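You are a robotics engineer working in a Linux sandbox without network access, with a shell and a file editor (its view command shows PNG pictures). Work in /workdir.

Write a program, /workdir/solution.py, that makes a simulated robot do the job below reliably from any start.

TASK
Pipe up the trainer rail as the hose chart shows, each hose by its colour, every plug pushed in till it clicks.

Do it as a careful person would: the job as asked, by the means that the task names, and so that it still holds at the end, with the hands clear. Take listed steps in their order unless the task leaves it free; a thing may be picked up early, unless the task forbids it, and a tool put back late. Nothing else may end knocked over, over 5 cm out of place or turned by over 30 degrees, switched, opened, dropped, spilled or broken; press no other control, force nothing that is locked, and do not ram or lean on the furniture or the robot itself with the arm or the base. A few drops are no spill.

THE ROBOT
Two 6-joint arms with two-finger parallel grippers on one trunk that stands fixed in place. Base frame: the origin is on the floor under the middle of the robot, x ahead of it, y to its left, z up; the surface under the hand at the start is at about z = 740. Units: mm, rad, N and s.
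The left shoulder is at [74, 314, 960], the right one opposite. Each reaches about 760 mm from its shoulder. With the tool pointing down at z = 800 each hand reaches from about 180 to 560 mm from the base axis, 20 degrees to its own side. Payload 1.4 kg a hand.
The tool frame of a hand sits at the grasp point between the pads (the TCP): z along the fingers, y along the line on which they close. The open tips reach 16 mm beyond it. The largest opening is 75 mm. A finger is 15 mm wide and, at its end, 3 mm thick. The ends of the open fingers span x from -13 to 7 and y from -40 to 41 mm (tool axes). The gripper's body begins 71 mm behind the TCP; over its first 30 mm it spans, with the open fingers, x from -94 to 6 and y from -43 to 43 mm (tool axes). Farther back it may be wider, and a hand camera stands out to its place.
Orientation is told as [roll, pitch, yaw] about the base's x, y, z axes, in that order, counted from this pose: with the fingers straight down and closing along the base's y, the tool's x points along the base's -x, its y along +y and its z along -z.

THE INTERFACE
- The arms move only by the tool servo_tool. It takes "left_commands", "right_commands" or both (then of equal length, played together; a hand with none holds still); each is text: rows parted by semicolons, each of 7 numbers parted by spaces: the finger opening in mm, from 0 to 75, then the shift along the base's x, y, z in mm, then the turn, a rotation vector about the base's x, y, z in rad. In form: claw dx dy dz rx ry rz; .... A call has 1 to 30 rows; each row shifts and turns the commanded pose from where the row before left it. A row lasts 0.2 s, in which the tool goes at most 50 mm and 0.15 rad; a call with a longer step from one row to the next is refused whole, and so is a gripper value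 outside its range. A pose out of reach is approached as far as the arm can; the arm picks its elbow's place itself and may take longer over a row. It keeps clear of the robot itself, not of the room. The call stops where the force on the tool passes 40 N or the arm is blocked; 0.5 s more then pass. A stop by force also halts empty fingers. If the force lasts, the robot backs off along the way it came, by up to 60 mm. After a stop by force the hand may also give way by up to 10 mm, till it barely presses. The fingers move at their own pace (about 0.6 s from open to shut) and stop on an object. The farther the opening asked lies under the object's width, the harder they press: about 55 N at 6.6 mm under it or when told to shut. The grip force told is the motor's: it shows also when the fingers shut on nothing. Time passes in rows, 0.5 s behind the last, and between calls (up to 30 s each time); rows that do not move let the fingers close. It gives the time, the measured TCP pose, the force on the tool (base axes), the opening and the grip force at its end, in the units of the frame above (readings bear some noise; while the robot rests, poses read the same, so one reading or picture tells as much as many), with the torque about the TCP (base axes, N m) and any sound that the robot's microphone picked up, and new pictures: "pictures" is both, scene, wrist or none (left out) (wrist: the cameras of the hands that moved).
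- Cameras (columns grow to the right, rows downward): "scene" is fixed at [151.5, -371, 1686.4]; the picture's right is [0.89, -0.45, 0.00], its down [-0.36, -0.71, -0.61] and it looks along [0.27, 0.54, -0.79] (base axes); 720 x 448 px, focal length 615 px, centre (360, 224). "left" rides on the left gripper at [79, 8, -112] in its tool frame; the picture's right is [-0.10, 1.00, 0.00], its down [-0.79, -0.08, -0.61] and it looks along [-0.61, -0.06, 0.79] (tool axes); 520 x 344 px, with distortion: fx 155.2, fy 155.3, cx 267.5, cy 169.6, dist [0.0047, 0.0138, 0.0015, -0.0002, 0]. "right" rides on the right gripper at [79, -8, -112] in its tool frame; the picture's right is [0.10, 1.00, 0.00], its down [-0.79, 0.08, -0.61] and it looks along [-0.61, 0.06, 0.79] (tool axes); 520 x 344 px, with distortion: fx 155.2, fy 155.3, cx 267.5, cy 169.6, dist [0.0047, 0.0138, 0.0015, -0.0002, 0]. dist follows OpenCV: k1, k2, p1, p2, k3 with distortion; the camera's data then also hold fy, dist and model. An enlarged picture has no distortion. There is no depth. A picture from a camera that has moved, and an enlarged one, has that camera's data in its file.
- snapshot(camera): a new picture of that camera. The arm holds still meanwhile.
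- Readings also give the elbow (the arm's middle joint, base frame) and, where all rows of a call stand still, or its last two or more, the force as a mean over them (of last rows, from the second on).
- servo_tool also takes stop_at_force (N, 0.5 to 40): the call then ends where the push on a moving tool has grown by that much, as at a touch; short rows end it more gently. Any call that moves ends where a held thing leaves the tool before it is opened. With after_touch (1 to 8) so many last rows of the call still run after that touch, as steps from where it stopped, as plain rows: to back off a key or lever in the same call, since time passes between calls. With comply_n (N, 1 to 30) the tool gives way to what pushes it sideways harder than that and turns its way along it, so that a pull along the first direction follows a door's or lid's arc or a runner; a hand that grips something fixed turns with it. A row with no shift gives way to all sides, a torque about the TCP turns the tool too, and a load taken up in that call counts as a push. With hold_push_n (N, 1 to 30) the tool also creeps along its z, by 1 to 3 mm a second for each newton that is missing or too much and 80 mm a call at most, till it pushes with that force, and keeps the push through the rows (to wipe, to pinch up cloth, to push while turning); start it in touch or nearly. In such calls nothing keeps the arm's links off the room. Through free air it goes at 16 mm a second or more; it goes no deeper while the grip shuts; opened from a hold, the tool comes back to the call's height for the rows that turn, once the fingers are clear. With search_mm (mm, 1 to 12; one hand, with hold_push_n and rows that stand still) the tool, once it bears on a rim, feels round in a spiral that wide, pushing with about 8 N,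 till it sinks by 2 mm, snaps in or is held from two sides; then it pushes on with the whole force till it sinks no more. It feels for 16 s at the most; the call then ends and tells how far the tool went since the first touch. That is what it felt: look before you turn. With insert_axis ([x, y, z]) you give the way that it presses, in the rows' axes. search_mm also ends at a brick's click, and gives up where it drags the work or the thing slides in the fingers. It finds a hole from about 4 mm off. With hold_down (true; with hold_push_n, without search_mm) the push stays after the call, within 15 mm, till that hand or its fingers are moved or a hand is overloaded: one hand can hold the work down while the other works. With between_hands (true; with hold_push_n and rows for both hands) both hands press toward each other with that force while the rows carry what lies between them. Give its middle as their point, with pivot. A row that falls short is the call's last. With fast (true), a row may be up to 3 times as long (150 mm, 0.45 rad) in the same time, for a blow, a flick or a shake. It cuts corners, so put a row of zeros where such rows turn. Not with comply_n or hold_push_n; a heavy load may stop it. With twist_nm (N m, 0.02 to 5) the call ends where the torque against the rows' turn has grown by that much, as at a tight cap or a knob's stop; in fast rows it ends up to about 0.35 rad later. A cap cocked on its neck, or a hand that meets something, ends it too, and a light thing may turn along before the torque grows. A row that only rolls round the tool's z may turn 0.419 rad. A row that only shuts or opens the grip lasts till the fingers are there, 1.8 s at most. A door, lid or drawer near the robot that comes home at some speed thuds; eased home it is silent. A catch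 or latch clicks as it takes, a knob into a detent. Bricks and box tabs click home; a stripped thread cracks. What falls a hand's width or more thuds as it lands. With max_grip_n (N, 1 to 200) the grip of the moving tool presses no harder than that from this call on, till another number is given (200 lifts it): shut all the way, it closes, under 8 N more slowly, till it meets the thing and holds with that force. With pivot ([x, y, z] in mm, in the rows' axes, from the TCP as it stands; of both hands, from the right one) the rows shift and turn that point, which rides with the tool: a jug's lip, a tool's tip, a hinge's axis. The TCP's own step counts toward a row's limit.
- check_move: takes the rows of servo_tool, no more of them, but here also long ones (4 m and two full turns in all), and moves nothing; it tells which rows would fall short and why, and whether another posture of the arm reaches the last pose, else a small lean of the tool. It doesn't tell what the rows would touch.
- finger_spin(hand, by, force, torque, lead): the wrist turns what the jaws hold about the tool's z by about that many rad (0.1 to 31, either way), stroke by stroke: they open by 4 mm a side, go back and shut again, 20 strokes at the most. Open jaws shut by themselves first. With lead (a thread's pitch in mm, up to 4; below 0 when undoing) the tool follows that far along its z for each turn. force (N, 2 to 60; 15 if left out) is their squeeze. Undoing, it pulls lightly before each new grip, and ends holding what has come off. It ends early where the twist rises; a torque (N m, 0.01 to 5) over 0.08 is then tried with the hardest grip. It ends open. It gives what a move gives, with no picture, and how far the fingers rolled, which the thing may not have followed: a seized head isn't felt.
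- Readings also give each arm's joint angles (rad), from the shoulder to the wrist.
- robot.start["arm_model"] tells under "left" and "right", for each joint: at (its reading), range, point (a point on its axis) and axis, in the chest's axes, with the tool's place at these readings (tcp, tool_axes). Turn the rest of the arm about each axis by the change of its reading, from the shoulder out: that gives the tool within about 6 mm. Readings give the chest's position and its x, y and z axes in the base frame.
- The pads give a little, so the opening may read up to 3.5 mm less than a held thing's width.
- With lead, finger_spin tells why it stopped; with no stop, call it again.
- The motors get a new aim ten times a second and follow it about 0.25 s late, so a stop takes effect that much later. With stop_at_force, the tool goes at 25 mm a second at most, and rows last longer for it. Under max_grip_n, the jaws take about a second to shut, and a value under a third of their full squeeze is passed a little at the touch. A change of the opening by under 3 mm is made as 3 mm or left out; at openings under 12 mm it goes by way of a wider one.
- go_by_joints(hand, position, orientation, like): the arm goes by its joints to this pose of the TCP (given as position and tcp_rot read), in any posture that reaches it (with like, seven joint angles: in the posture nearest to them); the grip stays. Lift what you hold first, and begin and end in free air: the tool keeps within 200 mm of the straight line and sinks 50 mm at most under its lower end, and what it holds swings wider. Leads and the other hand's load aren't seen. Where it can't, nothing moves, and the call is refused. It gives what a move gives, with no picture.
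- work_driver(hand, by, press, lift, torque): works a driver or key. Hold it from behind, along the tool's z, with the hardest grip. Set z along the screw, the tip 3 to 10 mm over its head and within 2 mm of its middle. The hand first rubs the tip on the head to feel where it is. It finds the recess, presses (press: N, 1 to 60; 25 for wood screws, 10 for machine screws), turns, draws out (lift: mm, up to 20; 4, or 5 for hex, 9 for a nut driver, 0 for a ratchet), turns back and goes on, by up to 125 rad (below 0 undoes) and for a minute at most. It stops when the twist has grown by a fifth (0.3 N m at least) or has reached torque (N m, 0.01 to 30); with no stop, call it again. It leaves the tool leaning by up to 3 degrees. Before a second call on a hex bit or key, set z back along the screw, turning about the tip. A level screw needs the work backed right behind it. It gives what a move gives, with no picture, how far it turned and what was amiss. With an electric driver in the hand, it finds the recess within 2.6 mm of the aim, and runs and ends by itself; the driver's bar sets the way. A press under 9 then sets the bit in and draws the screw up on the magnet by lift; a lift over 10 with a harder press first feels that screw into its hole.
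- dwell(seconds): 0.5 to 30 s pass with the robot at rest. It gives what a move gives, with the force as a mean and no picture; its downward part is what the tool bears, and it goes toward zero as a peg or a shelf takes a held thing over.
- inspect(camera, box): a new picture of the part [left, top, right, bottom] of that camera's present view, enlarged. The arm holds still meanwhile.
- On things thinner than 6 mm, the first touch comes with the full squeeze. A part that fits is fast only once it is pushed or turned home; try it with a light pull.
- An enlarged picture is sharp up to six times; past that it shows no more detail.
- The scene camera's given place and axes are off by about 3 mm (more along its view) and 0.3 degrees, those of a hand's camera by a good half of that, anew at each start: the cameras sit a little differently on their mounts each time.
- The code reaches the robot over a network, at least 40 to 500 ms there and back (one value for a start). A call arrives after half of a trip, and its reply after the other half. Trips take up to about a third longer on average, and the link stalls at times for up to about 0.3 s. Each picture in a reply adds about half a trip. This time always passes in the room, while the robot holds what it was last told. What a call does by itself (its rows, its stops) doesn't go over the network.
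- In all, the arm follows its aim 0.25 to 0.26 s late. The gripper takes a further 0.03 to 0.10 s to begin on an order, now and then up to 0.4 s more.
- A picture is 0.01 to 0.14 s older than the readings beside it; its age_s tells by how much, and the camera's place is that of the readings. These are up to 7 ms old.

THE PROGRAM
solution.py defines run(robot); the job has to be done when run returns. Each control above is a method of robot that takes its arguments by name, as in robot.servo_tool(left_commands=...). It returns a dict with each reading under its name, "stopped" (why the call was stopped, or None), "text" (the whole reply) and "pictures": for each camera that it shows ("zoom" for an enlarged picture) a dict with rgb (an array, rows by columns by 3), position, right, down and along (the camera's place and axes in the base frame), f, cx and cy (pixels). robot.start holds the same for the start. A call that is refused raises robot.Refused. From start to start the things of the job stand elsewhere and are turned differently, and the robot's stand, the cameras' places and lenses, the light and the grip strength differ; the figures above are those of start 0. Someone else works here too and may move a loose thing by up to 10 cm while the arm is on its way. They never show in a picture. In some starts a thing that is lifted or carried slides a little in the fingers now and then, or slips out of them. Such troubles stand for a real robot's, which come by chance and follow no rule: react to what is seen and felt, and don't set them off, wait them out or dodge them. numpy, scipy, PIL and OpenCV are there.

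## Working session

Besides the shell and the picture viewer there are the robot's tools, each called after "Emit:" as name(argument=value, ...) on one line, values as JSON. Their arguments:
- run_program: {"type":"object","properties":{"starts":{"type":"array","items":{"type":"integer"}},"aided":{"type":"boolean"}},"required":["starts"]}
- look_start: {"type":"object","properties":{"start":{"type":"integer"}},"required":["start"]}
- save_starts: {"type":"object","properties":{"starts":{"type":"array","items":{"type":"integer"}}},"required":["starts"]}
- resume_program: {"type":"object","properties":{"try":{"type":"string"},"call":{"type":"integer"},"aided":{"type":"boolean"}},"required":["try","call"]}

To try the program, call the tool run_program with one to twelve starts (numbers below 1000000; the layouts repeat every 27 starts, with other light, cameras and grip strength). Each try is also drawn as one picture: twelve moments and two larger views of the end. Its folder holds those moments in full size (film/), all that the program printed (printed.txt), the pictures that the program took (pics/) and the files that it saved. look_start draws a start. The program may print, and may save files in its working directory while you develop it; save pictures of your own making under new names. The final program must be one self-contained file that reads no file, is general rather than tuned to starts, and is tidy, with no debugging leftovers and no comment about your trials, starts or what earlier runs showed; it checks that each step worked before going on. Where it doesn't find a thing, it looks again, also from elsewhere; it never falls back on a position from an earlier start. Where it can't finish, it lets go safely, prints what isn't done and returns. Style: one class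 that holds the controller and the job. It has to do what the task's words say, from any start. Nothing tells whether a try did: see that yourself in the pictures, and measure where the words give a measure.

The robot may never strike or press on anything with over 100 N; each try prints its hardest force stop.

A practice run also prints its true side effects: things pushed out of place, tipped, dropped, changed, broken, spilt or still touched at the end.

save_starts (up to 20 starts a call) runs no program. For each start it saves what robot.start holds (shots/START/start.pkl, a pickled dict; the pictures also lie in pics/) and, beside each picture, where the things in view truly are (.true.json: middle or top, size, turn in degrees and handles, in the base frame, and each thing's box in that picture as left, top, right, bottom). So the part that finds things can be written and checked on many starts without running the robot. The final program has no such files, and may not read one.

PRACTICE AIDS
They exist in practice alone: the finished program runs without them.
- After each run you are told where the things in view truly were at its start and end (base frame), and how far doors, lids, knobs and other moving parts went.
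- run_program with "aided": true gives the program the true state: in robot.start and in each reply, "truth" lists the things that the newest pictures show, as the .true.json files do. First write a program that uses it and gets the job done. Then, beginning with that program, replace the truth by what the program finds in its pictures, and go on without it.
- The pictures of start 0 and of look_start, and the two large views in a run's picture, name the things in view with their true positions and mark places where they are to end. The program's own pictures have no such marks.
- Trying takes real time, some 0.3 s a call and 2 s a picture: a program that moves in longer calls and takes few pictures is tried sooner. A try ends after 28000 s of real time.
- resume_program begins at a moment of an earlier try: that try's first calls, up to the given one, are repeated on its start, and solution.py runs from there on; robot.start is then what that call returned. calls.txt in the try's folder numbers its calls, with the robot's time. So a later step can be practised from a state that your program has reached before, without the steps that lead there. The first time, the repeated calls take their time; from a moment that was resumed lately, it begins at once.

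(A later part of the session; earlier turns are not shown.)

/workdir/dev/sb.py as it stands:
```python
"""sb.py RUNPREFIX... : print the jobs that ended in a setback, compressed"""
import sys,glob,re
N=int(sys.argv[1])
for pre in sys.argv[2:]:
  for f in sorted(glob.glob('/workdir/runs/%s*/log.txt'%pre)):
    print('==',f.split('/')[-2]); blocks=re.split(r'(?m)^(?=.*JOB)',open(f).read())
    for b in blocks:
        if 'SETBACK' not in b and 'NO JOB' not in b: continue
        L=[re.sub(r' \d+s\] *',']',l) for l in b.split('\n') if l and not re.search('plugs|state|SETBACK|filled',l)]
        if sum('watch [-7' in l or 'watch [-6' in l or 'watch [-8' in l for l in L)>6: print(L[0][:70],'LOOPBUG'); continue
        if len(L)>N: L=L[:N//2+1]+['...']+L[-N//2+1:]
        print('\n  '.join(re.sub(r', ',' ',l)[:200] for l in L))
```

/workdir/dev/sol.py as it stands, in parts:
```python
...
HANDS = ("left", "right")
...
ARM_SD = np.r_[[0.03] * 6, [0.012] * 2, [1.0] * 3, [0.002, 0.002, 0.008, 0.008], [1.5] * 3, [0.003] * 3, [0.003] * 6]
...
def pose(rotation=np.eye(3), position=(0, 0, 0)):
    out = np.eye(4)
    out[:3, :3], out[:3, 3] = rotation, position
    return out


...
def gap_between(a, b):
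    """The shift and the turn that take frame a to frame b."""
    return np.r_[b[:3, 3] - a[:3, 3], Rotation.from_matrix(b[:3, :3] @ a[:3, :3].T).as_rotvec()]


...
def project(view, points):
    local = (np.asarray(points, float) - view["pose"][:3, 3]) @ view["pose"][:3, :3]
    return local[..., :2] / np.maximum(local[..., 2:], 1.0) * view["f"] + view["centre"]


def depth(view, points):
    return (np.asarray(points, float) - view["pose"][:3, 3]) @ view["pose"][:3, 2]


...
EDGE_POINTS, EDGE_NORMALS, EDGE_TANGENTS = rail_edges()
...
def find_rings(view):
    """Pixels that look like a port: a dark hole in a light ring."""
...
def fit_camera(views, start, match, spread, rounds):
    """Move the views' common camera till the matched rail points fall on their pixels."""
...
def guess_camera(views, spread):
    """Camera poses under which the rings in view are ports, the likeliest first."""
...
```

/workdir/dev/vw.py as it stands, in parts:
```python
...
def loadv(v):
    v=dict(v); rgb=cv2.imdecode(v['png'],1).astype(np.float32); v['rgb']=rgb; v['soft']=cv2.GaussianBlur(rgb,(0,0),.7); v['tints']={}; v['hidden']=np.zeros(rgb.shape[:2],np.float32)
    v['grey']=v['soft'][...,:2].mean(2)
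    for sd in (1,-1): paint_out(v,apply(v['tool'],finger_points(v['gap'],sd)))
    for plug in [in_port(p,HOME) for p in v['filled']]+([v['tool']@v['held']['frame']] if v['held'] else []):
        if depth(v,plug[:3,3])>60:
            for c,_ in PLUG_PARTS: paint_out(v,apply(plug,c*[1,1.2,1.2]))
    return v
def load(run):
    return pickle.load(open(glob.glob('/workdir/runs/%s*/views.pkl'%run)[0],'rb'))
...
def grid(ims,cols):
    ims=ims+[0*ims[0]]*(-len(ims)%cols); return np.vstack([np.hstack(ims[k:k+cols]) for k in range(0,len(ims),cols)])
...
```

```bash
cd /workdir; grep -h "  push (" runs/025*/log.txt | sed 's/.*push //; s/ tip.*//' | sort | uniq -c; python3 dev/sb.py 8 025_start4 025_start1 025_start6 | cut -c1-190
```

```text
      1 (21, -4, 0) False
     52 (21, -4, 0) True
      1 (21, -4, 0.04) False
      1 (22, -2, 0.08) False
      1 (23, -5, 0.05) False
== 025_start4
[314]JOB blue (-76 -103 7 a89) left P 0.5 along -4  -> 4 cost 26 cpu 0.0
  [318]servo pick lag [8.0 -1.0 17.0] F [-3.1 -1.1 8.6] []
  [319]servo pick lag [11.0 -1.0 17.0] F [-0.6 0.2 6.4] []
  [319]pick False reg 74/76 d0.9 gap 0.0 tool (-67 -115 32 a-90) pad [-4.1 -0.2 13.4]
  [320]servo pick lag [4.0 -0.0 12.0] F [-2.4 -0.5 4.1] []
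[327]JOB blue (-71 -111 7 a95) left P 0.62 along 13 back -> (-155 -271 8 a80) cost 114 cpu 0.2
  [330]pick False reg 97/97 d0.6 gap 26.9 tool (-70 -91 63 a94) pad None
[339]JOB blue (-71 -112 7 a93) left P 0.72 along 13 back -> (-155 -272 8 a80) cost 139 cpu 0.2
  [344]servo pick lag [7.0 -4.0 24.0] F [-2.0 0.3 9.3] []
  [345]servo pick lag [16.0 -3.0 21.0] F [0.1 0.5 8.0] []
  [345]pick False reg 90/97 d0.7 gap 0.0 tool (-58 -93 34 a88) pad [8.8 3.1 19.4]
  [346]servo pick lag [5.0 -5.0 19.0] F [-1.8 0.6 7.9] []
[354]JOB blue (-71 -109 8 a97) left P 0.5 along 13 back -> (-155 -269 8 a80) cost 155 cpu 0.2
  [359]servo pick lag [5.0 -1.0 16.0] F [-3.1 0.3 7.4] []
  [360]servo pick lag [16.0 -0.0 17.0] F [-0.1 0.2 4.9] []
  [360]pick False reg 87/88 d0.7 gap 0.0 tool (-57 -89 35 a92) pad [13.8 1.5 15.1]
  [361]servo pick lag [4.0 -2.0 15.0] F [-1.1 -0.1 7.8] []
[369]JOB blue (-74 -112 7 a99) left P 0.38 along 0  -> 4 cost 68 cpu 0.1
  [374]servo pick lag [8.0 1.0 15.0] F [-2.0 1.4 7.9] []
  [375]servo pick lag [6.0 2.0 16.0] F [-1.9 0.4 8.2] []
  [375]pick False reg 95/96 d0.9 gap 0.0 tool (-68 -116 32 a-82) pad [0.8 0.8 13.3]
  [376]servo pick lag [3.0 2.0 18.0] F [-1.1 -0.6 0.5] []
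[383]NO JOB
[399]NO JOB
== 025_start1
[168]JOB black (-94 -449 6 a-31) right P 0.5 along 0  -> 9 cost 13 cpu 0.2
  [174]pick True reg 90/95 d0.6 gap 14.3 tool (-100 -444 16 a149) pad [-0.0 -0.0 -2.1]
  [176]servo carry lag [18.0 72.0 9.0] F [4.1 15.9 -2.5] []
  [177]servo carry lag [12.0 66.0 9.0] F [0.4 12.5 0.1] []
  [179]watch None share 0.00 reg 37/45 d0.7 pad [-0.0 -0.0 -2.1] P 0.50 trim [0.0 0.0 0.0]
  ...
  [182]servo carry lag [50.0 22.0 20.0] F [10.3 3.2 -4.4] []
  [183]servo carry lag [49.0 21.0 22.0] F [3.8 2.1 1.3] []
  [184]servo carry lag [49.0 20.0 22.0] F [3.2 1.8 2.4] []
[284]JOB blue (-162 -40 7 a73) left P 0.5 along 0  -> 2 cost 31 cpu 0.1
  [289]pick True reg 34/40 d0.1 gap 14.0 tool (-165 -44 19 a-109) pad [1.6 0.0 1.2]
  [291]servo carry lag [-5.0 22.0 -7.0] F [0.5 3.7 -1.5] []
  [292]servo carry lag [-8.0 20.0 -7.0] F [-2.3 3.3 0.4] []
  [294]watch [-25.5 24.5 -9.5] share 0.36 reg 129/146 d1.9 pad [3.0 -0.0 3.5] P 0.48 trim [0.0 0.0 0.0]
  ...
  [357]servo carry lag [29.0 -9.0 10.0] F [0.7 2.9 0.2] []
  [358]servo carry lag [18.0 -24.0 5.0] F [0.4 0.0 -1.3] []
  [359]servo survey lag [16.0 -27.0 4.0] F [-1.7 -0.4 -0.3] []
[387]JOB black (-56 -437 9 a-49) right P 0.5 along -4  -> 7 cost 21 cpu 0.0
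  [392]pick True reg 83/83 d0.7 gap 14.9 tool (-63 -433 19 a131) pad [-2.6 -0.0 -1.1]
  [397]watch [-16.7 0.7 -0.3] share 0.35 reg 143/153 d1.0 pad [-2.4 -0.5 -0.3] P 0.82 trim [0.0 0.0 0.0]
  [400]watch None share 0.00 reg 128/135 d0.4 pad [-2.4 -0.5 -0.3] P 0.82 trim [0.0 0.0 0.0]
[450]JOB blue (-81 -119 8 a24) left P 0.5 along 0  -> 2 cost 39 cpu 0.1
  [456]servo pick lag [14.0 2.0 11.0] F [-2.0 0.5 6.0] []
  [457]servo pick lag [14.0 1.0 11.0] F [-1.2 0.3 4.2] []
  [457]pick True reg 78/79 d1.8 gap 14.3 tool (-74 -124 26 a-153) pad [12.9 0.4 8.4]
  [458]servo carry lag [-1.0 11.0 -7.0] F [0.3 1.7 -1.8] []
  ...
  [460]servo carry lag [-8.0 12.0 -7.0] F [-1.6 1.0 0.5] []
  [462]watch None share 0.28 reg 167/178 d0.7 pad [12.9 0.4 8.4] P 0.64 trim [0.0 0.0 0.0]
  [463]servo carry lag [-7.0 6.0 -12.0] F [0.2 0.0 -1.4] []
[516]JOB black (-105 -356 8 a87) right P 0.5 along 0  -> 7 cost 43 cpu 0.1
  [521]pick False reg 103/106 d1.8 gap 27.0 tool (-108 -362 59 a-92) pad None
[532]JOB black (-104 -354 8 a87) right P 0.62 along -4  -> 7 cost 66 cpu 0.1
  [536]pick False reg 121/126 d1.3 gap 26.7 tool (-108 -364 58 a-94) pad None
== 025_start6
[116]JOB red (-33 -375 6 a-17) left P 0.72 along -4  -> 0 cost 14 cpu 0.2
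  [119]pick False reg FAIL 20/25 d0.0 gap 27.0 tool (-43 -370 61 a164) pad None
[132]JOB red (-66 -492 6 a-18) left P 0.5 along 0  -> 1 cost 20 cpu 0.2
  [137]pick False reg 21/27 d0.7 gap 27.2 tool (-70 -491 62 a163) pad None
[150]JOB yellow (-82 -169 7 a-31) left P 0.5 along 0  -> 3 cost 22 cpu 0.3
  [160]pick True reg 23/29 d0.7 gap 14.3 tool (-97 -168 12 a151) pad [1.0 0.1 2.4]
  [165]watch None share 0.07 reg 32/47 d0.9 pad [1.0 0.1 2.4] P 0.47 trim [0.0 0.0 0.0]
[178]JOB blue (-163 -174 4 a-23) left P 0.5 along 0  -> 4 cost 20 cpu 0.2
  [188]pick True reg 29/32 d0.3 gap 14.3 tool (-178 -172 15 a156) pad [0.9 0.1 3.0]
  [193]watch None share 0.08 reg 38/53 d0.8 pad [0.9 0.1 3.0] P 0.48 trim [0.0 0.0 0.0]
[208]JOB yellow (-69 -125 6 a17) left P 0.5 along 0  -> 3 cost 23 cpu 0.2
  [218]pick True reg FAIL 10/14 d0.0 gap 14.1 tool (-81 -124 15 a-160) pad [2.0 0.0 5.2]
  [223]watch None share 0.12 reg 27/38 d0.5 pad [2.0 0.0 5.2] P 0.46 trim [0.0 0.0 0.0]
[238]JOB yellow (-118 -290 5 a-80) left P 0.5 along 0  -> 3 cost 24 cpu 0.5
  [248]pick True reg 21/24 d1.4 gap 14.3 tool (-137 -268 12 a110) pad [-1.9 0.1 1.2]
  [253]watch None share 0.22 reg 36/48 d0.9 pad [-1.9 0.1 1.2] P 0.71 trim [0.0 0.0 0.0]
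[335]JOB red (-34 -372 7 a-3) left P 0.5 along 0  -> 0 cost 28 cpu 0.3
  [345]pick False reg 23/28 d0.7 gap 0.0 tool (-66 -369 19 a177) pad [0.7 0.0 4.0]
[361]JOB yellow (-144 -334 7 a-38) left P 0.5 along 0  -> 6 cost 33 cpu 0.4
  [372]pick True reg 21/31 d0.9 gap 14.3 tool (-159 -325 13 a138) pad [0.8 0.0 1.0]
  [377]watch None share 0.10 reg 27/34 d0.4 pad [0.8 0.0 1.0] P 0.41 trim [0.0 0.0 0.0]
[389]JOB blue (-172 -72 6 a20) left P 0.5 along 0  -> 2 cost 21 cpu 0.5
  [392]pick False reg FAIL 24/45 d0.0 gap 27.0 tool (-178 -72 59 a-160) pad None
[400]JOB blue (-200 -174 7 a34) left P 0.5 along 0  -> 2 cost 17 cpu 0.3
  [405]pick True reg FAIL 17/19 d0.0 gap 14.5 tool (-209 -178 14 a-143) pad [0.5 -0.1 4.2]
  [410]watch None share 0.11 reg FAIL 23/43 d0.0 pad [0.5 -0.1 4.2] P 0.45 trim [0.0 0.0 0.0]
[444]JOB yellow (-115 -239 6 a-35) left P 0.5 along 0  -> (-130 -319 8 a0) cost 38 cpu 0.5
  [452]servo pick lag [8.0 -4.0 14.0] F [-2.2 -0.2 4.2] []
  [453]servo pick lag [0.0 0.0 0.0] F [1.2 -0.9 -0.4] ['stopped in row 1 (left hand): the force on the tool passed its limit at 40 N (the readings are from after the stop); the commanded pos
  [453]pick False reg FAIL 20/24 d0.0 gap 0.0 tool (-116 -244 29 a143) pad [14.9 0.3 16.7]
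```

```bash
cd /workdir; head -24 runs/025_start6/log.txt | cut -c1-220; grep -h "reg" runs/025_start[0135]/log.txt | grep -E "\] (left|right) reg" | cut -c1-60 | paste - - - - | head -8; cat dev/vw.py
```

```text
[5 5s] right reg 54/86 d63.6
[8 7s] right reg 322/325 d6.8
[11 10s] right reg 178/178 d5.1
[14 14s] right reg 299/300 d1.6
[18 20s] left reg 110/135 d29.8
[21 22s] left reg FAIL 45/65 d0.0
[24 25s] left reg FAIL 33/49 d0.0
[27 28s] left reg FAIL 27/47 d0.0
[30 30s] left reg 309/380 d5.5
[33 33s] left reg 251/333 d11.3
[36 36s] left reg 313/337 d5.1
[36 36s] --- state 0
[53 60s] plugs red(-36 -374 7 a-17)0.81 red(-65 -491 5 a-16)0.76 blu(-119 -65 4 a30)0.81 blu(-181 47 6 a34)0.79 yel(-33 -64 6 a-26)0.75 yel(-80 -170 7 a-32)0.59 gre(-90 -657 6 a19)0.89 gre(-48 -767 6 a19)0.88 bla(-164 -4
[53 60s] JOB green (-90 -657 6 a19) right P 0.72 along 0  -> 5 cost 13 cpu 0.3
[58 67s]   pick True reg 205/217 d0.8 gap 14.1 tool (-96 -655 14 a-161) pad [0.7, -0.0, -1.0]
[63 73s]   watch [-16.8, -1.9, -3.3] share 0.58 reg 264/281 d2.6 pad [0.9, 0.7, -0.1] P 0.73 trim [0.0, 0.0, 0.0]
[66 75s]   watch [-8.1, 2.8, -2.0] share 0.63 reg 252/298 d0.3 pad [0.4, 0.8, 0.2] P 0.73 trim [0.0, 0.0, 0.0]
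[69 79s]   watch [8.7, -0.4, -0.0] share 0.61 reg 247/294 d1.9 pad [0.3, 0.7, -0.4] P 0.73 trim [0.0, -2.0, 1.4]
[70 84s]   servo push lag [4.0, 1.0, -2.0] F [3.3, 1.6, 0.0] ['heard: snap']
[70 84s]   push (21, -4, 0) True tip [14.8, 0.2, 1.0]
[74 86s]   depth 5 14.0 share 0.95 reg 337/346 d1.8
[74 86s] --- state 2
[85 104s] plugs red(-58 -487 7 a-16)0.90 red(-25 -375 6 a-17)0.87 blu(-119 -65 4 a30)0.81 blu(-181 47 6 a34)0.79 yel(-33 -64 6 a-26)0.75 yel(-80 -170 7 a-32)0.59 gre(-113 -556 8 a-50)0.97 bla(-144 -359 7 a-7)0.86 bla(-15
[85 104s] JOB green (-113 -556 8 a-50) right P 0.5 along 0  -> 8 cost 0 cpu 0.2
[5 4s] right reg 224/234 d69.5	[8 6s] right reg 302/308 d3.9	[11 9s] right reg 116/119 d8.5	[14 11s] right reg 247/248 d1.8
[18 16s] left reg 265/280 d15.2	[21 18s] left reg 363/366 d2.5	[24 21s] left reg 270/303 d1.3	[27 23s] left reg 371/374 d0.9
[5 4s] right reg 266/279 d42.5	[8 6s] right reg 304/306 d3.5	[11 9s] right reg 133/157 d2.8	[14 11s] right reg 238/239 d0.3
[19 18s] left reg 296/306 d6.9	[22 20s] left reg 393/393 d1.5	[25 23s] left reg 233/276 d2.5	[28 25s] left reg 338/338 d1.7
[5 6s] right reg 242/264 d26.9	[8 9s] right reg 397/400 d3.0	[11 12s] right reg 348/348 d1.6	[14 15s] right reg 285/287 d0.5
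[18 22s] left reg 128/161 d10.6	[21 25s] left reg 418/418 d2.6	[24 28s] left reg 481/484 d2.1	[27 32s] left reg 407/407 d2.0
[5 5s] right reg 80/109 d81.2	[8 8s] right reg 148/161 d7.4	[11 11s] right reg 469/506 d3.2	[14 14s] right reg 177/180 d1.2
[18 20s] left reg 589/589 d19.0	[21 22s] left reg 364/364 d1.5	[24 25s] left reg 426/431 d2.4	[27 28s] left reg 328/331 d0.9
"""vw.py RUN map [states] | RUN calls a b c"""
import pickle,sys,glob
from sol import *
def loadv(v):
    v=dict(v); rgb=cv2.imdecode(v['png'],1).astype(np.float32); v['rgb']=rgb; v['soft']=cv2.GaussianBlur(rgb,(0,0),.7); v['tints']={}; v['hidden']=np.zeros(rgb.shape[:2],np.float32)
    v['grey']=v['soft'][...,:2].mean(2)
    for sd in (1,-1): paint_out(v,apply(v['tool'],finger_points(v['gap'],sd)))
    for plug in [in_port(p,HOME) for p in v['filled']]+([v['tool']@v['held']['frame']] if v['held'] else []):
        if depth(v,plug[:3,3])>60:
            for c,_ in PLUG_PARTS: paint_out(v,apply(plug,c*[1,1.2,1.2]))
    return v
def load(run):
    return pickle.load(open(glob.glob('/workdir/runs/%s*/views.pkl'%run)[0],'rb'))
def mosaic(D,call,sc=1.6):
    V={}
    for v in D['views']:
        if v['tag']=='survey' and v['call']<=call: V[np.abs(STATIONS-v['pose'][1,3]).argmin()]=v
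    xs,ys=np.mgrid[50:-290:-sc,270:-890:-sc]; P=np.stack([xs,ys,0*xs+5],-1); out=np.zeros(xs.shape+(3,),np.uint8); k=np.abs(ys[0][:,None]-STATIONS).argmin(1)
    for i,v in V.items():
        v=dict(v,rgb=cv2.imdecode(v['png'],1))
        if (k==i).any(): out[:,k==i]=sample(v['rgb'],project(v,P[:,k==i]))
    return np.ascontiguousarray(out)
def grid(ims,cols):
    ims=ims+[0*ims[0]]*(-len(ims)%cols); return np.vstack([np.hstack(ims[k:k+cols]) for k in range(0,len(ims),cols)])
def shot(v):
    v=loadv(v); im=np.ascontiguousarray(v['rgb'].astype(np.uint8))
    if 'plug' in v:
        pts,_=body_border(v,v['plug'])
        for p in project(v,apply(v['plug'],np.vstack([pts,[[32,0,0]]]))): cv2.circle(im,tuple(int(round(a-.5)) for a in p),0,(255,0,255),-1)
    im=np.ascontiguousarray(im[::-1,::-1]); cv2.putText(im,'%d %s'%(v['call'],v['tag']),(3,14),0,.5,(255,255,255)); return cv2.resize(im,(520,346))
if __name__=='__main__':
    D=load(sys.argv[1])
    if sys.argv[2]=='map':
        ks=list(map(int,sys.argv[3:])) or range(0,len(D['states'])-1,2); ims=[]
        for k in ks:
            st=D['states'][k+1]; im=mosaic(D,st['calls']); cv2.putText(im,'state %d call %d'%(k,st['calls']),(3,14),0,.5,(255,255,255)); ims.append(im)
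        out=grid(ims,2)
    else:
        cs=list(map(int,sys.argv[3:]))
        out=grid([shot(min(D['views'],key=lambda v:abs(v['call']-c))) for c in cs],min(3,len(cs)))
    cv2.imwrite('/workdir/dev/m.png',out[...,::-1])
```

```bash
cd /workdir/dev; cat > rv.py <<'EOF'
"""rv.py RUN calls: rail edges overlay"""
from vw import *
D=load(sys.argv[1]); ims=[]
for c in map(int,sys.argv[2:]):
    v=min(D['views'],key=lambda v:abs(v['call']-c)); v=loadv(v); im=np.ascontiguousarray(v['rgb'].astype(np.uint8))
    for p in project(v,EDGE_POINTS[depth(v,EDGE_POINTS)>30]): cv2.circle(im,tuple(int(round(a-.5)) for a in p),0,(255,0,255),-1)
    im=np.ascontiguousarray(im[::-1,::-1]); cv2.putText(im,'%d %s'%(v['call'],v['tag']),(3,14),0,.5,(255,255,255)); ims.append(cv2.resize(im,(520,346)))
cv2.imwrite('m.png',grid(ims,min(3,len(ims)))[...,::-1])
EOF
python3 rv.py 025_start6 17 18 21 30 36 118
```

```text
(no output)
```

View /workdir/dev/m.png

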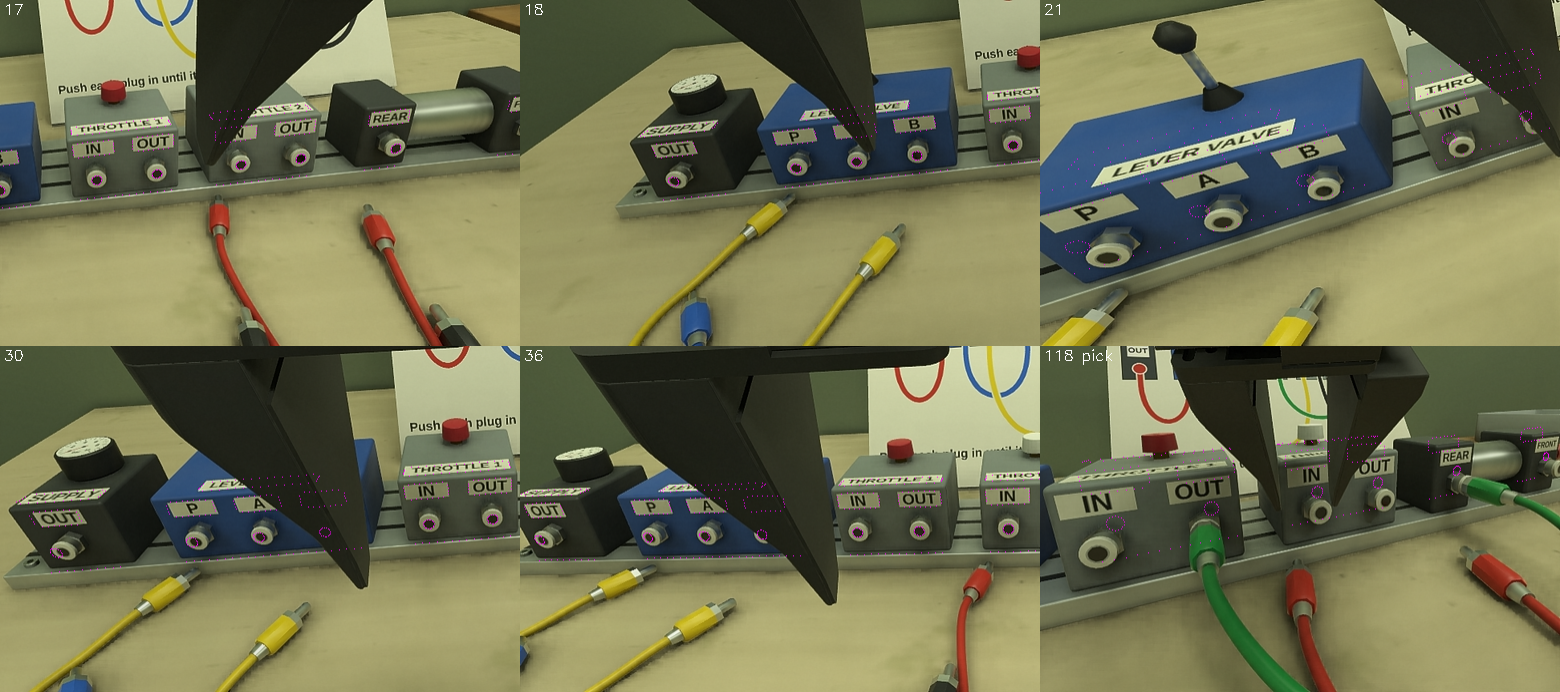

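```bash
cd /workdir/dev; sed -n 14,24p ../runs/025_start6/calls.txt | cut -c1-250; ls ../runs/025_start6; cat > an1.py <<'EOF'
from vw import *
np.set_printoptions(suppress=True,precision=3,linewidth=200)
D=load(sys.argv[1]); V=[loadv(v) for v in D['views'] if v['call']<=int(sys.argv[2])]
for a,b in zip(V[::2],V[1::2]):
    spread=np.diag([15.,15,15,.08,.08,.08])**2
    gs=[a['pose']]+guess_camera([a,b],spread)
    fits=[fit_camera([a,b],g,match_edges,spread,(3,2,1.2,.8,.8)) for g in gs]
    best=max(fits,key=lambda f:(np.abs(f[2])<.6).sum())
    C=best[0]
    rail=pose(position=(542,430,740))
    print(a['call'],a['hand'],len(find_rings(a)),len(find_rings(b)),[int((np.abs(f[2])<.6).sum()) for f in fits],len(best[2]),'d',gap_between(a['pose'],C),'true-read',gap_between(a['read'],rail@C))
EOF
python3 an1.py 025_start6 36
```

```text
14 13.9 s inspect
15 16.9 s servo_tool
16 19.7 s servo_tool
17 19.9 s inspect
18 20.2 s inspect
19 22.1 s servo_tool
20 22.4 s inspect
21 22.7 s inspect
22 25.1 s servo_tool
23 25.3 s inspect
24 25.6 s inspect
calls.txt
film
film.png
log.txt
pics
printed.txt
solution.py
views.pkl
4 right 3 8 [520, 522, 522, 522, 189] 525 d [-0.383 -0.019 -0.637  0.    -0.002  0.   ] true-read [-1.568  0.776  0.874 -0.025 -0.053  0.083]
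7 right 2 4 [302, 304, 304, 304] 306 d [-0.939  0.001 -1.546  0.    -0.005 -0.   ] true-read [ 1.252  1.427 -2.928 -0.006 -0.067  0.084]
10 right 2 3 [116, 114, 114, 114] 122 d [ -1.522  -0.228 -24.736   0.007  -0.07    0.011] true-read [  3.601  -4.363 -22.287  -0.05   -0.145   0.093]
13 right 2 3 [294, 293, 293, 293] 294 d [-0.228 -0.069 -0.616  0.    -0.002  0.   ] true-read [-5.57  -0.945  0.77  -0.027 -0.034  0.076]
17 left 5 5 [419, 425, 425, 425, 268] 460 d [-0.579 -1.792 -3.057  0.002 -0.007  0.004] true-read [ -7.86    1.494 -32.546   0.047  -0.039   0.031]
20 left 3 4 [67, 288, 283, 285, 184] 328 d [-0.037 -2.637  4.734  0.018 -0.013  0.014] true-read [ -9.735   0.643 -27.429   0.063  -0.046   0.038]
23 left 6 4 [30, 323, 322, 163, 136] 358 d [  4.85  -14.713  -4.972  -0.057  -0.022   0.   ] true-read [-10.78   -7.244 -25.959  -0.002  -0.016   0.026]
26 left 4 4 [35, 269, 269, 268, 178] 343 d [ 9.898 -3.319 -0.232 -0.004 -0.016  0.001] true-read [ -1.516   4.874 -31.022   0.043  -0.048   0.026]
29 left 4 5 [380, 376, 376, 376] 405 d [-2.617 -2.026 -0.783  0.003 -0.005  0.005] true-read [ -6.86    3.466 -31.414   0.054  -0.045   0.029]
32 left 6 4 [364, 366, 366, 366, 208] 390 d [-0.584  2.924 -4.148 -0.004 -0.01  -0.007] true-read [-11.666  -1.444 -28.849   0.027  -0.023   0.026]
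35 left 3 6 [445, 427, 427, 427, 231] 445 d [13.089 -2.533 29.506  0.003  0.086  0.005] true-read [13.836  4.912 -3.277  0.065  0.035  0.027]
```

```bash
cd /workdir/dev; cat > an2.py <<'EOF'
from vw import *
np.set_printoptions(suppress=True,precision=3,linewidth=220)
E=[]
for r in sorted(glob.glob('../runs/02[025]_*/views.pkl')):
    D=pickle.load(open(r,'rb'))
    if not D['states'] or '025_start6' in r: continue
    e=D['states'][-1]['errors']; n=len(ARM_SD)
    print(r.split('/')[2],e[:4],'L',e[4:10],'R',e[4+n:10+n])
    E+=[e[4:4+n],e[4+n:]]
E=np.array(E); print(E.mean(0)); print(E.std(0)); print(ARM_SD)
EOF
python3 an2.py
```

```text
020_start0 [541.185 431.671 739.931  -0.002] L [0.001 0.002 0.002 0.004 0.008 0.013] R [-0.02   0.002  0.003 -0.001 -0.04  -0.021]
020_start15 [541.536 266.831 739.599  -0.024] L [ 0.02   0.001  0.002  0.008 -0.006  0.018] R [-0.03  -0.004  0.008  0.05  -0.003  0.004]
020_start17 [521.367 341.879 740.103   0.022] L [-0.015  0.004  0.009  0.064  0.018 -0.001] R [ 0.016  0.002  0.002  0.015 -0.026  0.018]
020_start3 [473.538 392.091 740.553   0.029] L [-0.039  0.001  0.021  0.04  -0.008  0.018] R [ 0.017 -0.002 -0.002  0.004 -0.026  0.002]
022_start0 [540.193 427.441 740.192  -0.009] L [ 0.01  -0.003  0.009 -0.002  0.008  0.015] R [-0.019 -0.025  0.013  0.01  -0.049 -0.008]
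022_start11 [507.736 255.682 739.317  -0.056] L [ 0.064 -0.023  0.014 -0.096  0.021 -0.013] R [-0.038 -0.006  0.008  0.05   0.05   0.006]
022_start15 [538.729 269.2   739.341  -0.02 ] L [ 0.019 -0.008  0.011 -0.003 -0.004  0.021] R [-0.023 -0.002  0.001  0.049 -0.005  0.006]
022_start17 [519.84  342.014 740.567   0.023] L [-0.014  0.002  0.004  0.066  0.019  0.001] R [ 0.019 -0.005  0.     0.02  -0.027  0.019]
022_start3 [473.279 392.135 740.416   0.027] L [-0.038 -0.004  0.015  0.05  -0.008  0.016] R [ 0.02  -0.008 -0.001  0.002 -0.027  0.007]
022_start4 [541.782 424.22  739.417  -0.009] L [-0.004 -0.002  0.002  0.004 -0.044 -0.022] R [-0.01  -0.006  0.005  0.014 -0.002 -0.02 ]
025_start0 [540.397 427.373 739.739  -0.009] L [ 0.011 -0.002  0.009 -0.004  0.008  0.015] R [-0.019 -0.025  0.012  0.013 -0.05  -0.008]
025_start1 [534.162 333.844 739.267   0.014] L [-0.036 -0.005  0.002  0.024 -0.065 -0.011] R [ 0.013 -0.014  0.002 -0.011 -0.001 -0.053]
025_start3 [473.068 391.6   740.266   0.026] L [-0.037 -0.003  0.015  0.048 -0.008  0.016] R [ 0.018 -0.01  -0.     0.    -0.028  0.007]
025_start4 [540.34  425.025 738.931  -0.008] L [-0.006 -0.003  0.006  0.001 -0.045 -0.022] R [-0.007 -0.006  0.008  0.013 -0.002 -0.019]
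025_start5 [484.42  419.989 740.947  -0.025] L [ 0.025  0.005  0.001  0.04   0.008 -0.013] R [-0.017  0.005  0.012  0.085 -0.004 -0.055]
[-0.004 -0.005  0.006  0.019 -0.011 -0.002 -0.001 -0.007  0.     0.     0.021  0.001  0.     0.004  0.004 -0.057  0.051 -0.483  0.    -0.    -0.    -0.     0.    -0.    -0.    -0.     0.   ]
[0.024 0.008 0.006 0.033 0.025 0.02  0.004 0.005 0.127 0.514 0.548 0.    0.    0.003 0.003 0.735 0.998 1.386 0.001 0.001 0.001 0.    0.    0.    0.    0.    0.   ]
[0.03  0.03  0.03  0.03  0.03  0.03  0.012 0.012 1.    1.    1.    0.002 0.002 0.008 0.008 1.5   1.5   1.5   0.003 0.003 0.003 0.003 0.003 0.003 0.003 0.003 0.003]
```

```bash
cd /workdir/dev; cat > an3.py <<'EOF'
from vw import *
np.set_printoptions(suppress=True,precision=3,linewidth=220)
R=pickle.load(open('rails.pkl','rb'))
print('yaws',np.round([R[n][2] for n in range(27)],3))
for r in sorted(glob.glob('../runs/02[25]_*/views.pkl')):
    D=pickle.load(open(r,'rb')); n=int(r.split('start')[1].split('/')[0])%27
    if '025_start6' in r: continue
    rail=pose(position=(R[n][0]+4,R[n][1],740))
    for h in HANDS:
        G=np.array([gap_between(v['read'],rail@v['pose']) for v in D['views'] if v['hand']==h and v['call']>40])
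        print(r.split('/')[2],h[0],np.round(G[:,:3].mean(0),1),np.round(G[:,:3].std(0),1),G[:,3:].mean(0),G[:,3:].std(0))
EOF
python3 an3.py
```

```text
yaws [ 0.01  0.    0.    0.01 -0.02  0.    0.    0.    0.    0.    0.    0.    0.    0.    0.    0.   -0.01  0.01  0.    0.01  0.    0.    0.    0.    0.    0.    0.  ]
022_start0 l [-2.5 -6.9  0.7] [0.8 1.3 1.5] [0.004 0.003 0.014] [0.006 0.004 0.002]
022_start0 r [  1.7 -10.5   0.7] [1.3 2.3 1.1] [0.024 0.027 0.011] [0.012 0.013 0.008]
022_start11 l [ -2.3 -12.4   1.4] [1.7 3.1 2.5] [-0.013 -0.083 -0.012] [0.023 0.008 0.004]
022_start11 r [11.5 -4.2 -0. ] [1.6 4.  2.5] [-0.043  0.049 -0.006] [0.024 0.021 0.007]
022_start15 l [ 5.5 -8.6  2.5] [1.2 0.9 0.7] [-0.006  0.012  0.018] [0.005 0.003 0.002]
022_start15 r [ 13.2 -13.4   0.2] [2.  4.5 3.1] [-0.026  0.056 -0.008] [0.025 0.005 0.002]
022_start17 l [ -0.2 -20.1   1.5] [1.9 4.9 3.1] [ 0.041  0.063 -0.002] [0.027 0.015 0.003]
022_start17 r [ -2.9 -22.5   0.4] [0.7 1.3 1.2] [ 0.019  0.025 -0.014] [0.009 0.008 0.007]
022_start3 l [14.   5.1 -1.7] [3.6 4.8 1.4] [0.008 0.054 0.021] [0.027 0.007 0.003]
022_start3 r [ 5.9 -1.6  2.4] [0.7 1.  1. ] [ 0.022  0.01  -0.005] [0.005 0.01  0.006]
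022_start4 l [14.5 16.   3.4] [1.1 1.4 0.9] [-0.017  0.014 -0.024] [0.01  0.013 0.005]
022_start4 r [18.8  3.6 -1.7] [0.8 1.4 2.2] [-0.025  0.019  0.019] [0.011 0.003 0.002]
025_start0 l [-2.7 -6.7  0.9] [0.8 1.  1.5] [0.005 0.004 0.014] [0.005 0.003 0.002]
025_start0 r [  2.4 -11.9   0.3] [1.6 2.7 1.2] [0.016 0.033 0.013] [0.014 0.013 0.008]
025_start1 l [ 1.2 11.3  3.3] [1.5 2.7 1.5] [-0.031  0.054 -0.013] [0.012 0.011 0.008]
025_start1 r [-1.9 -0.7 -0.8] [2.1 2.  0.6] [-0.013 -0.004  0.049] [0.01  0.009 0.003]
025_start3 l [13.6  4.6 -1.2] [3.5 4.7 1.5] [0.005 0.055 0.022] [0.027 0.007 0.003]
025_start3 r [ 5.9 -1.5  2.5] [0.8 1.2 0.9] [ 0.023  0.007 -0.004] [0.004 0.009 0.006]
025_start4 l [15.2 14.7  3.8] [1.7 1.9 1.4] [-0.023  0.012 -0.018] [0.011 0.016 0.009]
025_start4 r [18.5  4.1 -1.2] [1.  1.3 1.7] [-0.022  0.02   0.019] [0.009 0.003 0.002]
025_start5 l [ 6.5 -0.9  1.3] [1.3 3.3 2.1] [ 0.024  0.035 -0.009] [0.021 0.008 0.003]
025_start5 r [ 11.8 -19.3  -1.1] [3.  5.3 4.6] [-0.088  0.079  0.058] [0.034 0.015 0.003]
```

```bash
cd /workdir/dev; sed -i 's/^R=pickle.*/R={3:(488,380),4:(538,430),0:(538,430),1:(538,330),5:(488,430)}/; /yaws/d; s/02\[25\]/025/' an3.py; python3 an3.py
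```

```text
025_start0 l [-0.7 -2.7  0.9] [0.8 1.  1.5] [0.005 0.004 0.014] [0.005 0.003 0.002]
025_start0 r [ 4.4 -7.9  0.3] [1.6 2.7 1.2] [0.016 0.033 0.013] [0.014 0.013 0.008]
025_start1 l [3.2 9.3 3.3] [1.5 2.7 1.5] [-0.031  0.054 -0.013] [0.012 0.011 0.008]
025_start1 r [ 0.1 -2.7 -0.8] [2.1 2.  0.6] [-0.013 -0.004  0.049] [0.01  0.009 0.003]
025_start3 l [ 5.6  4.6 -1.2] [3.5 4.7 1.5] [0.005 0.055 0.022] [0.027 0.007 0.003]
025_start3 r [-2.1 -1.5  2.5] [0.8 1.2 0.9] [ 0.023  0.007 -0.004] [0.004 0.009 0.006]
025_start4 l [-0.8  6.7  3.8] [1.7 1.9 1.4] [-0.023  0.012 -0.018] [0.011 0.016 0.009]
025_start4 r [ 2.5 -3.9 -1.2] [1.  1.3 1.7] [-0.022  0.02   0.019] [0.009 0.003 0.002]
025_start5 l [0.5 3.1 1.3] [1.3 3.3 2.1] [ 0.024  0.035 -0.009] [0.021 0.008 0.003]
025_start5 r [  5.8 -15.3  -1.1] [3.  5.3 4.6] [-0.088  0.079  0.058] [0.034 0.015 0.003]
```

```bash
cd /workdir/dev; grep -E "JOB" ../runs/025_start1/log.txt | cut -c1-100; python3 vw.py 025_start1 map 0 2 4 6 8 10 12 14 16 18
```

```text
[45 47s] JOB red (-54 -282 7 a2) left P 0.5 along 0  -> 0 cost 8 cpu 0.2
[79 88s] JOB yellow (-83 -169 8 a-3) left P 0.5 along 0  -> 6 cost 8 cpu 0.2
[110 129s] JOB green (-169 -600 7 a24) right P 0.5 along 0  -> 5 cost 8 cpu 0.1
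[141 164s] JOB green (-137 -542 7 a-68) right P 0.5 along 0  -> 8 cost 0 cpu 0.2
[168 194s] JOB black (-94 -449 6 a-31) right P 0.5 along 0  -> 9 cost 13 cpu 0.2
[199 234s] JOB red (-144 -253 8 a-87) left P 0.5 along 0  -> 1 cost 0 cpu 0.1
[226 265s] JOB yellow (-70 -208 7 a45) left P 0.5 along 0  -> 3 cost 0 cpu 0.1
[254 298s] JOB blue (-200 -54 7 a-12) left P 0.38 along 0  -> 4 cost 15 cpu 0.1
[284 334s] JOB blue (-162 -40 7 a73) left P 0.5 along 0  -> 2 cost 31 cpu 0.1
[366 432s] JOB black (-98 -361 7 a16) right P 0.5 along 13  -> (-155 -561 8 a0) cost 36 cpu 0.1
[387 462s] JOB black (-56 -437 9 a-49) right P 0.5 along -4  -> 7 cost 21 cpu 0.0
[414 493s] JOB black (-154 -552 6 a-90) right P 0.38 along 0  -> 9 cost 18 cpu 0.4
[450 534s] JOB blue (-81 -119 8 a24) left P 0.5 along 0  -> 2 cost 39 cpu 0.1
[474 570s] JOB blue (-142 -103 6 a54) left P 0.5 along 0  -> 2 cost 24 cpu 0.1
[516 618s] JOB black (-105 -356 8 a87) right P 0.5 along 0  -> 7 cost 43 cpu 0.1
[532 640s] JOB black (-104 -354 8 a87) right P 0.62 along -4  -> 7 cost 66 cpu 0.1
```

View /workdir/dev/m.png

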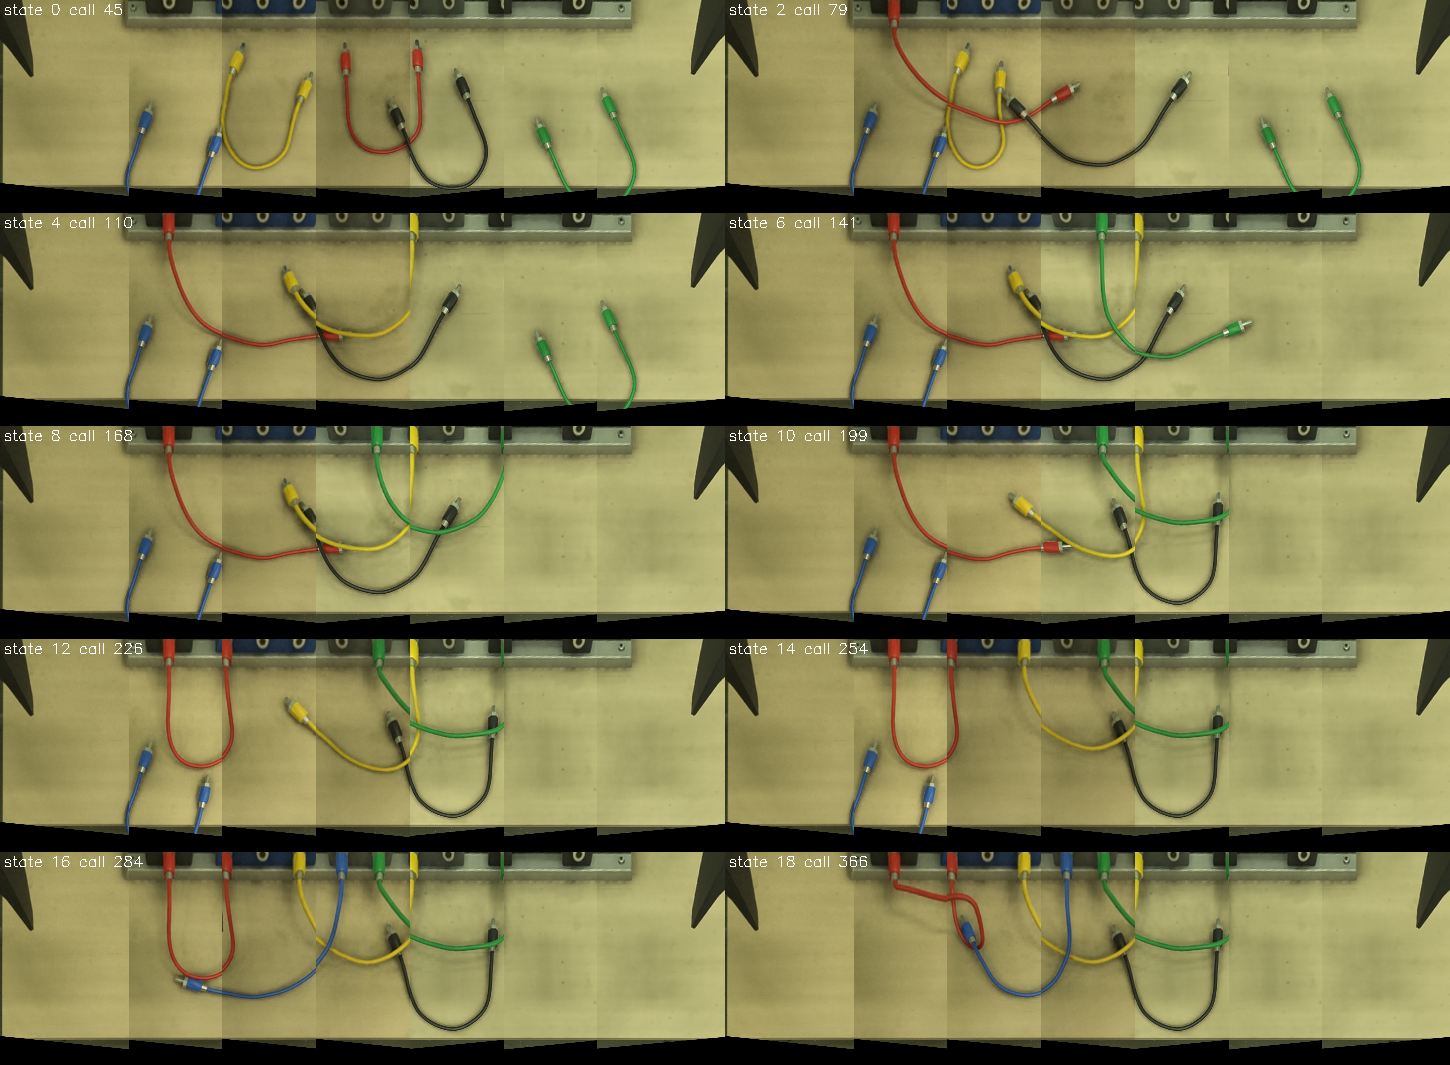

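```bash
cd /workdir/dev; python3 lay1.py; python3 - <<'EOF'
import json,glob
for n in (0,3,11):
    T={}
    for f in glob.glob(f'../shots/{n}/pics/*.true.json'):
        for t in json.load(open(f))['things']: T[t['name']]=t
    print(n,[k for k in T if 'hose' not in k])
print(T['red hose'])
EOF
```

```text
0 []
3 []
11 []
{'name': 'red hose', 'centre': [355.0, 62.0, 749.0], 'corners': [[417.0, 4.0, 748.0], [435.0, 119.0, 748.0], [317.0, 95.0, 754.0], [313.0, 22.0, 744.0]], 'top_z': 757.0, 'box': [74, 115, 154, 160]}
```

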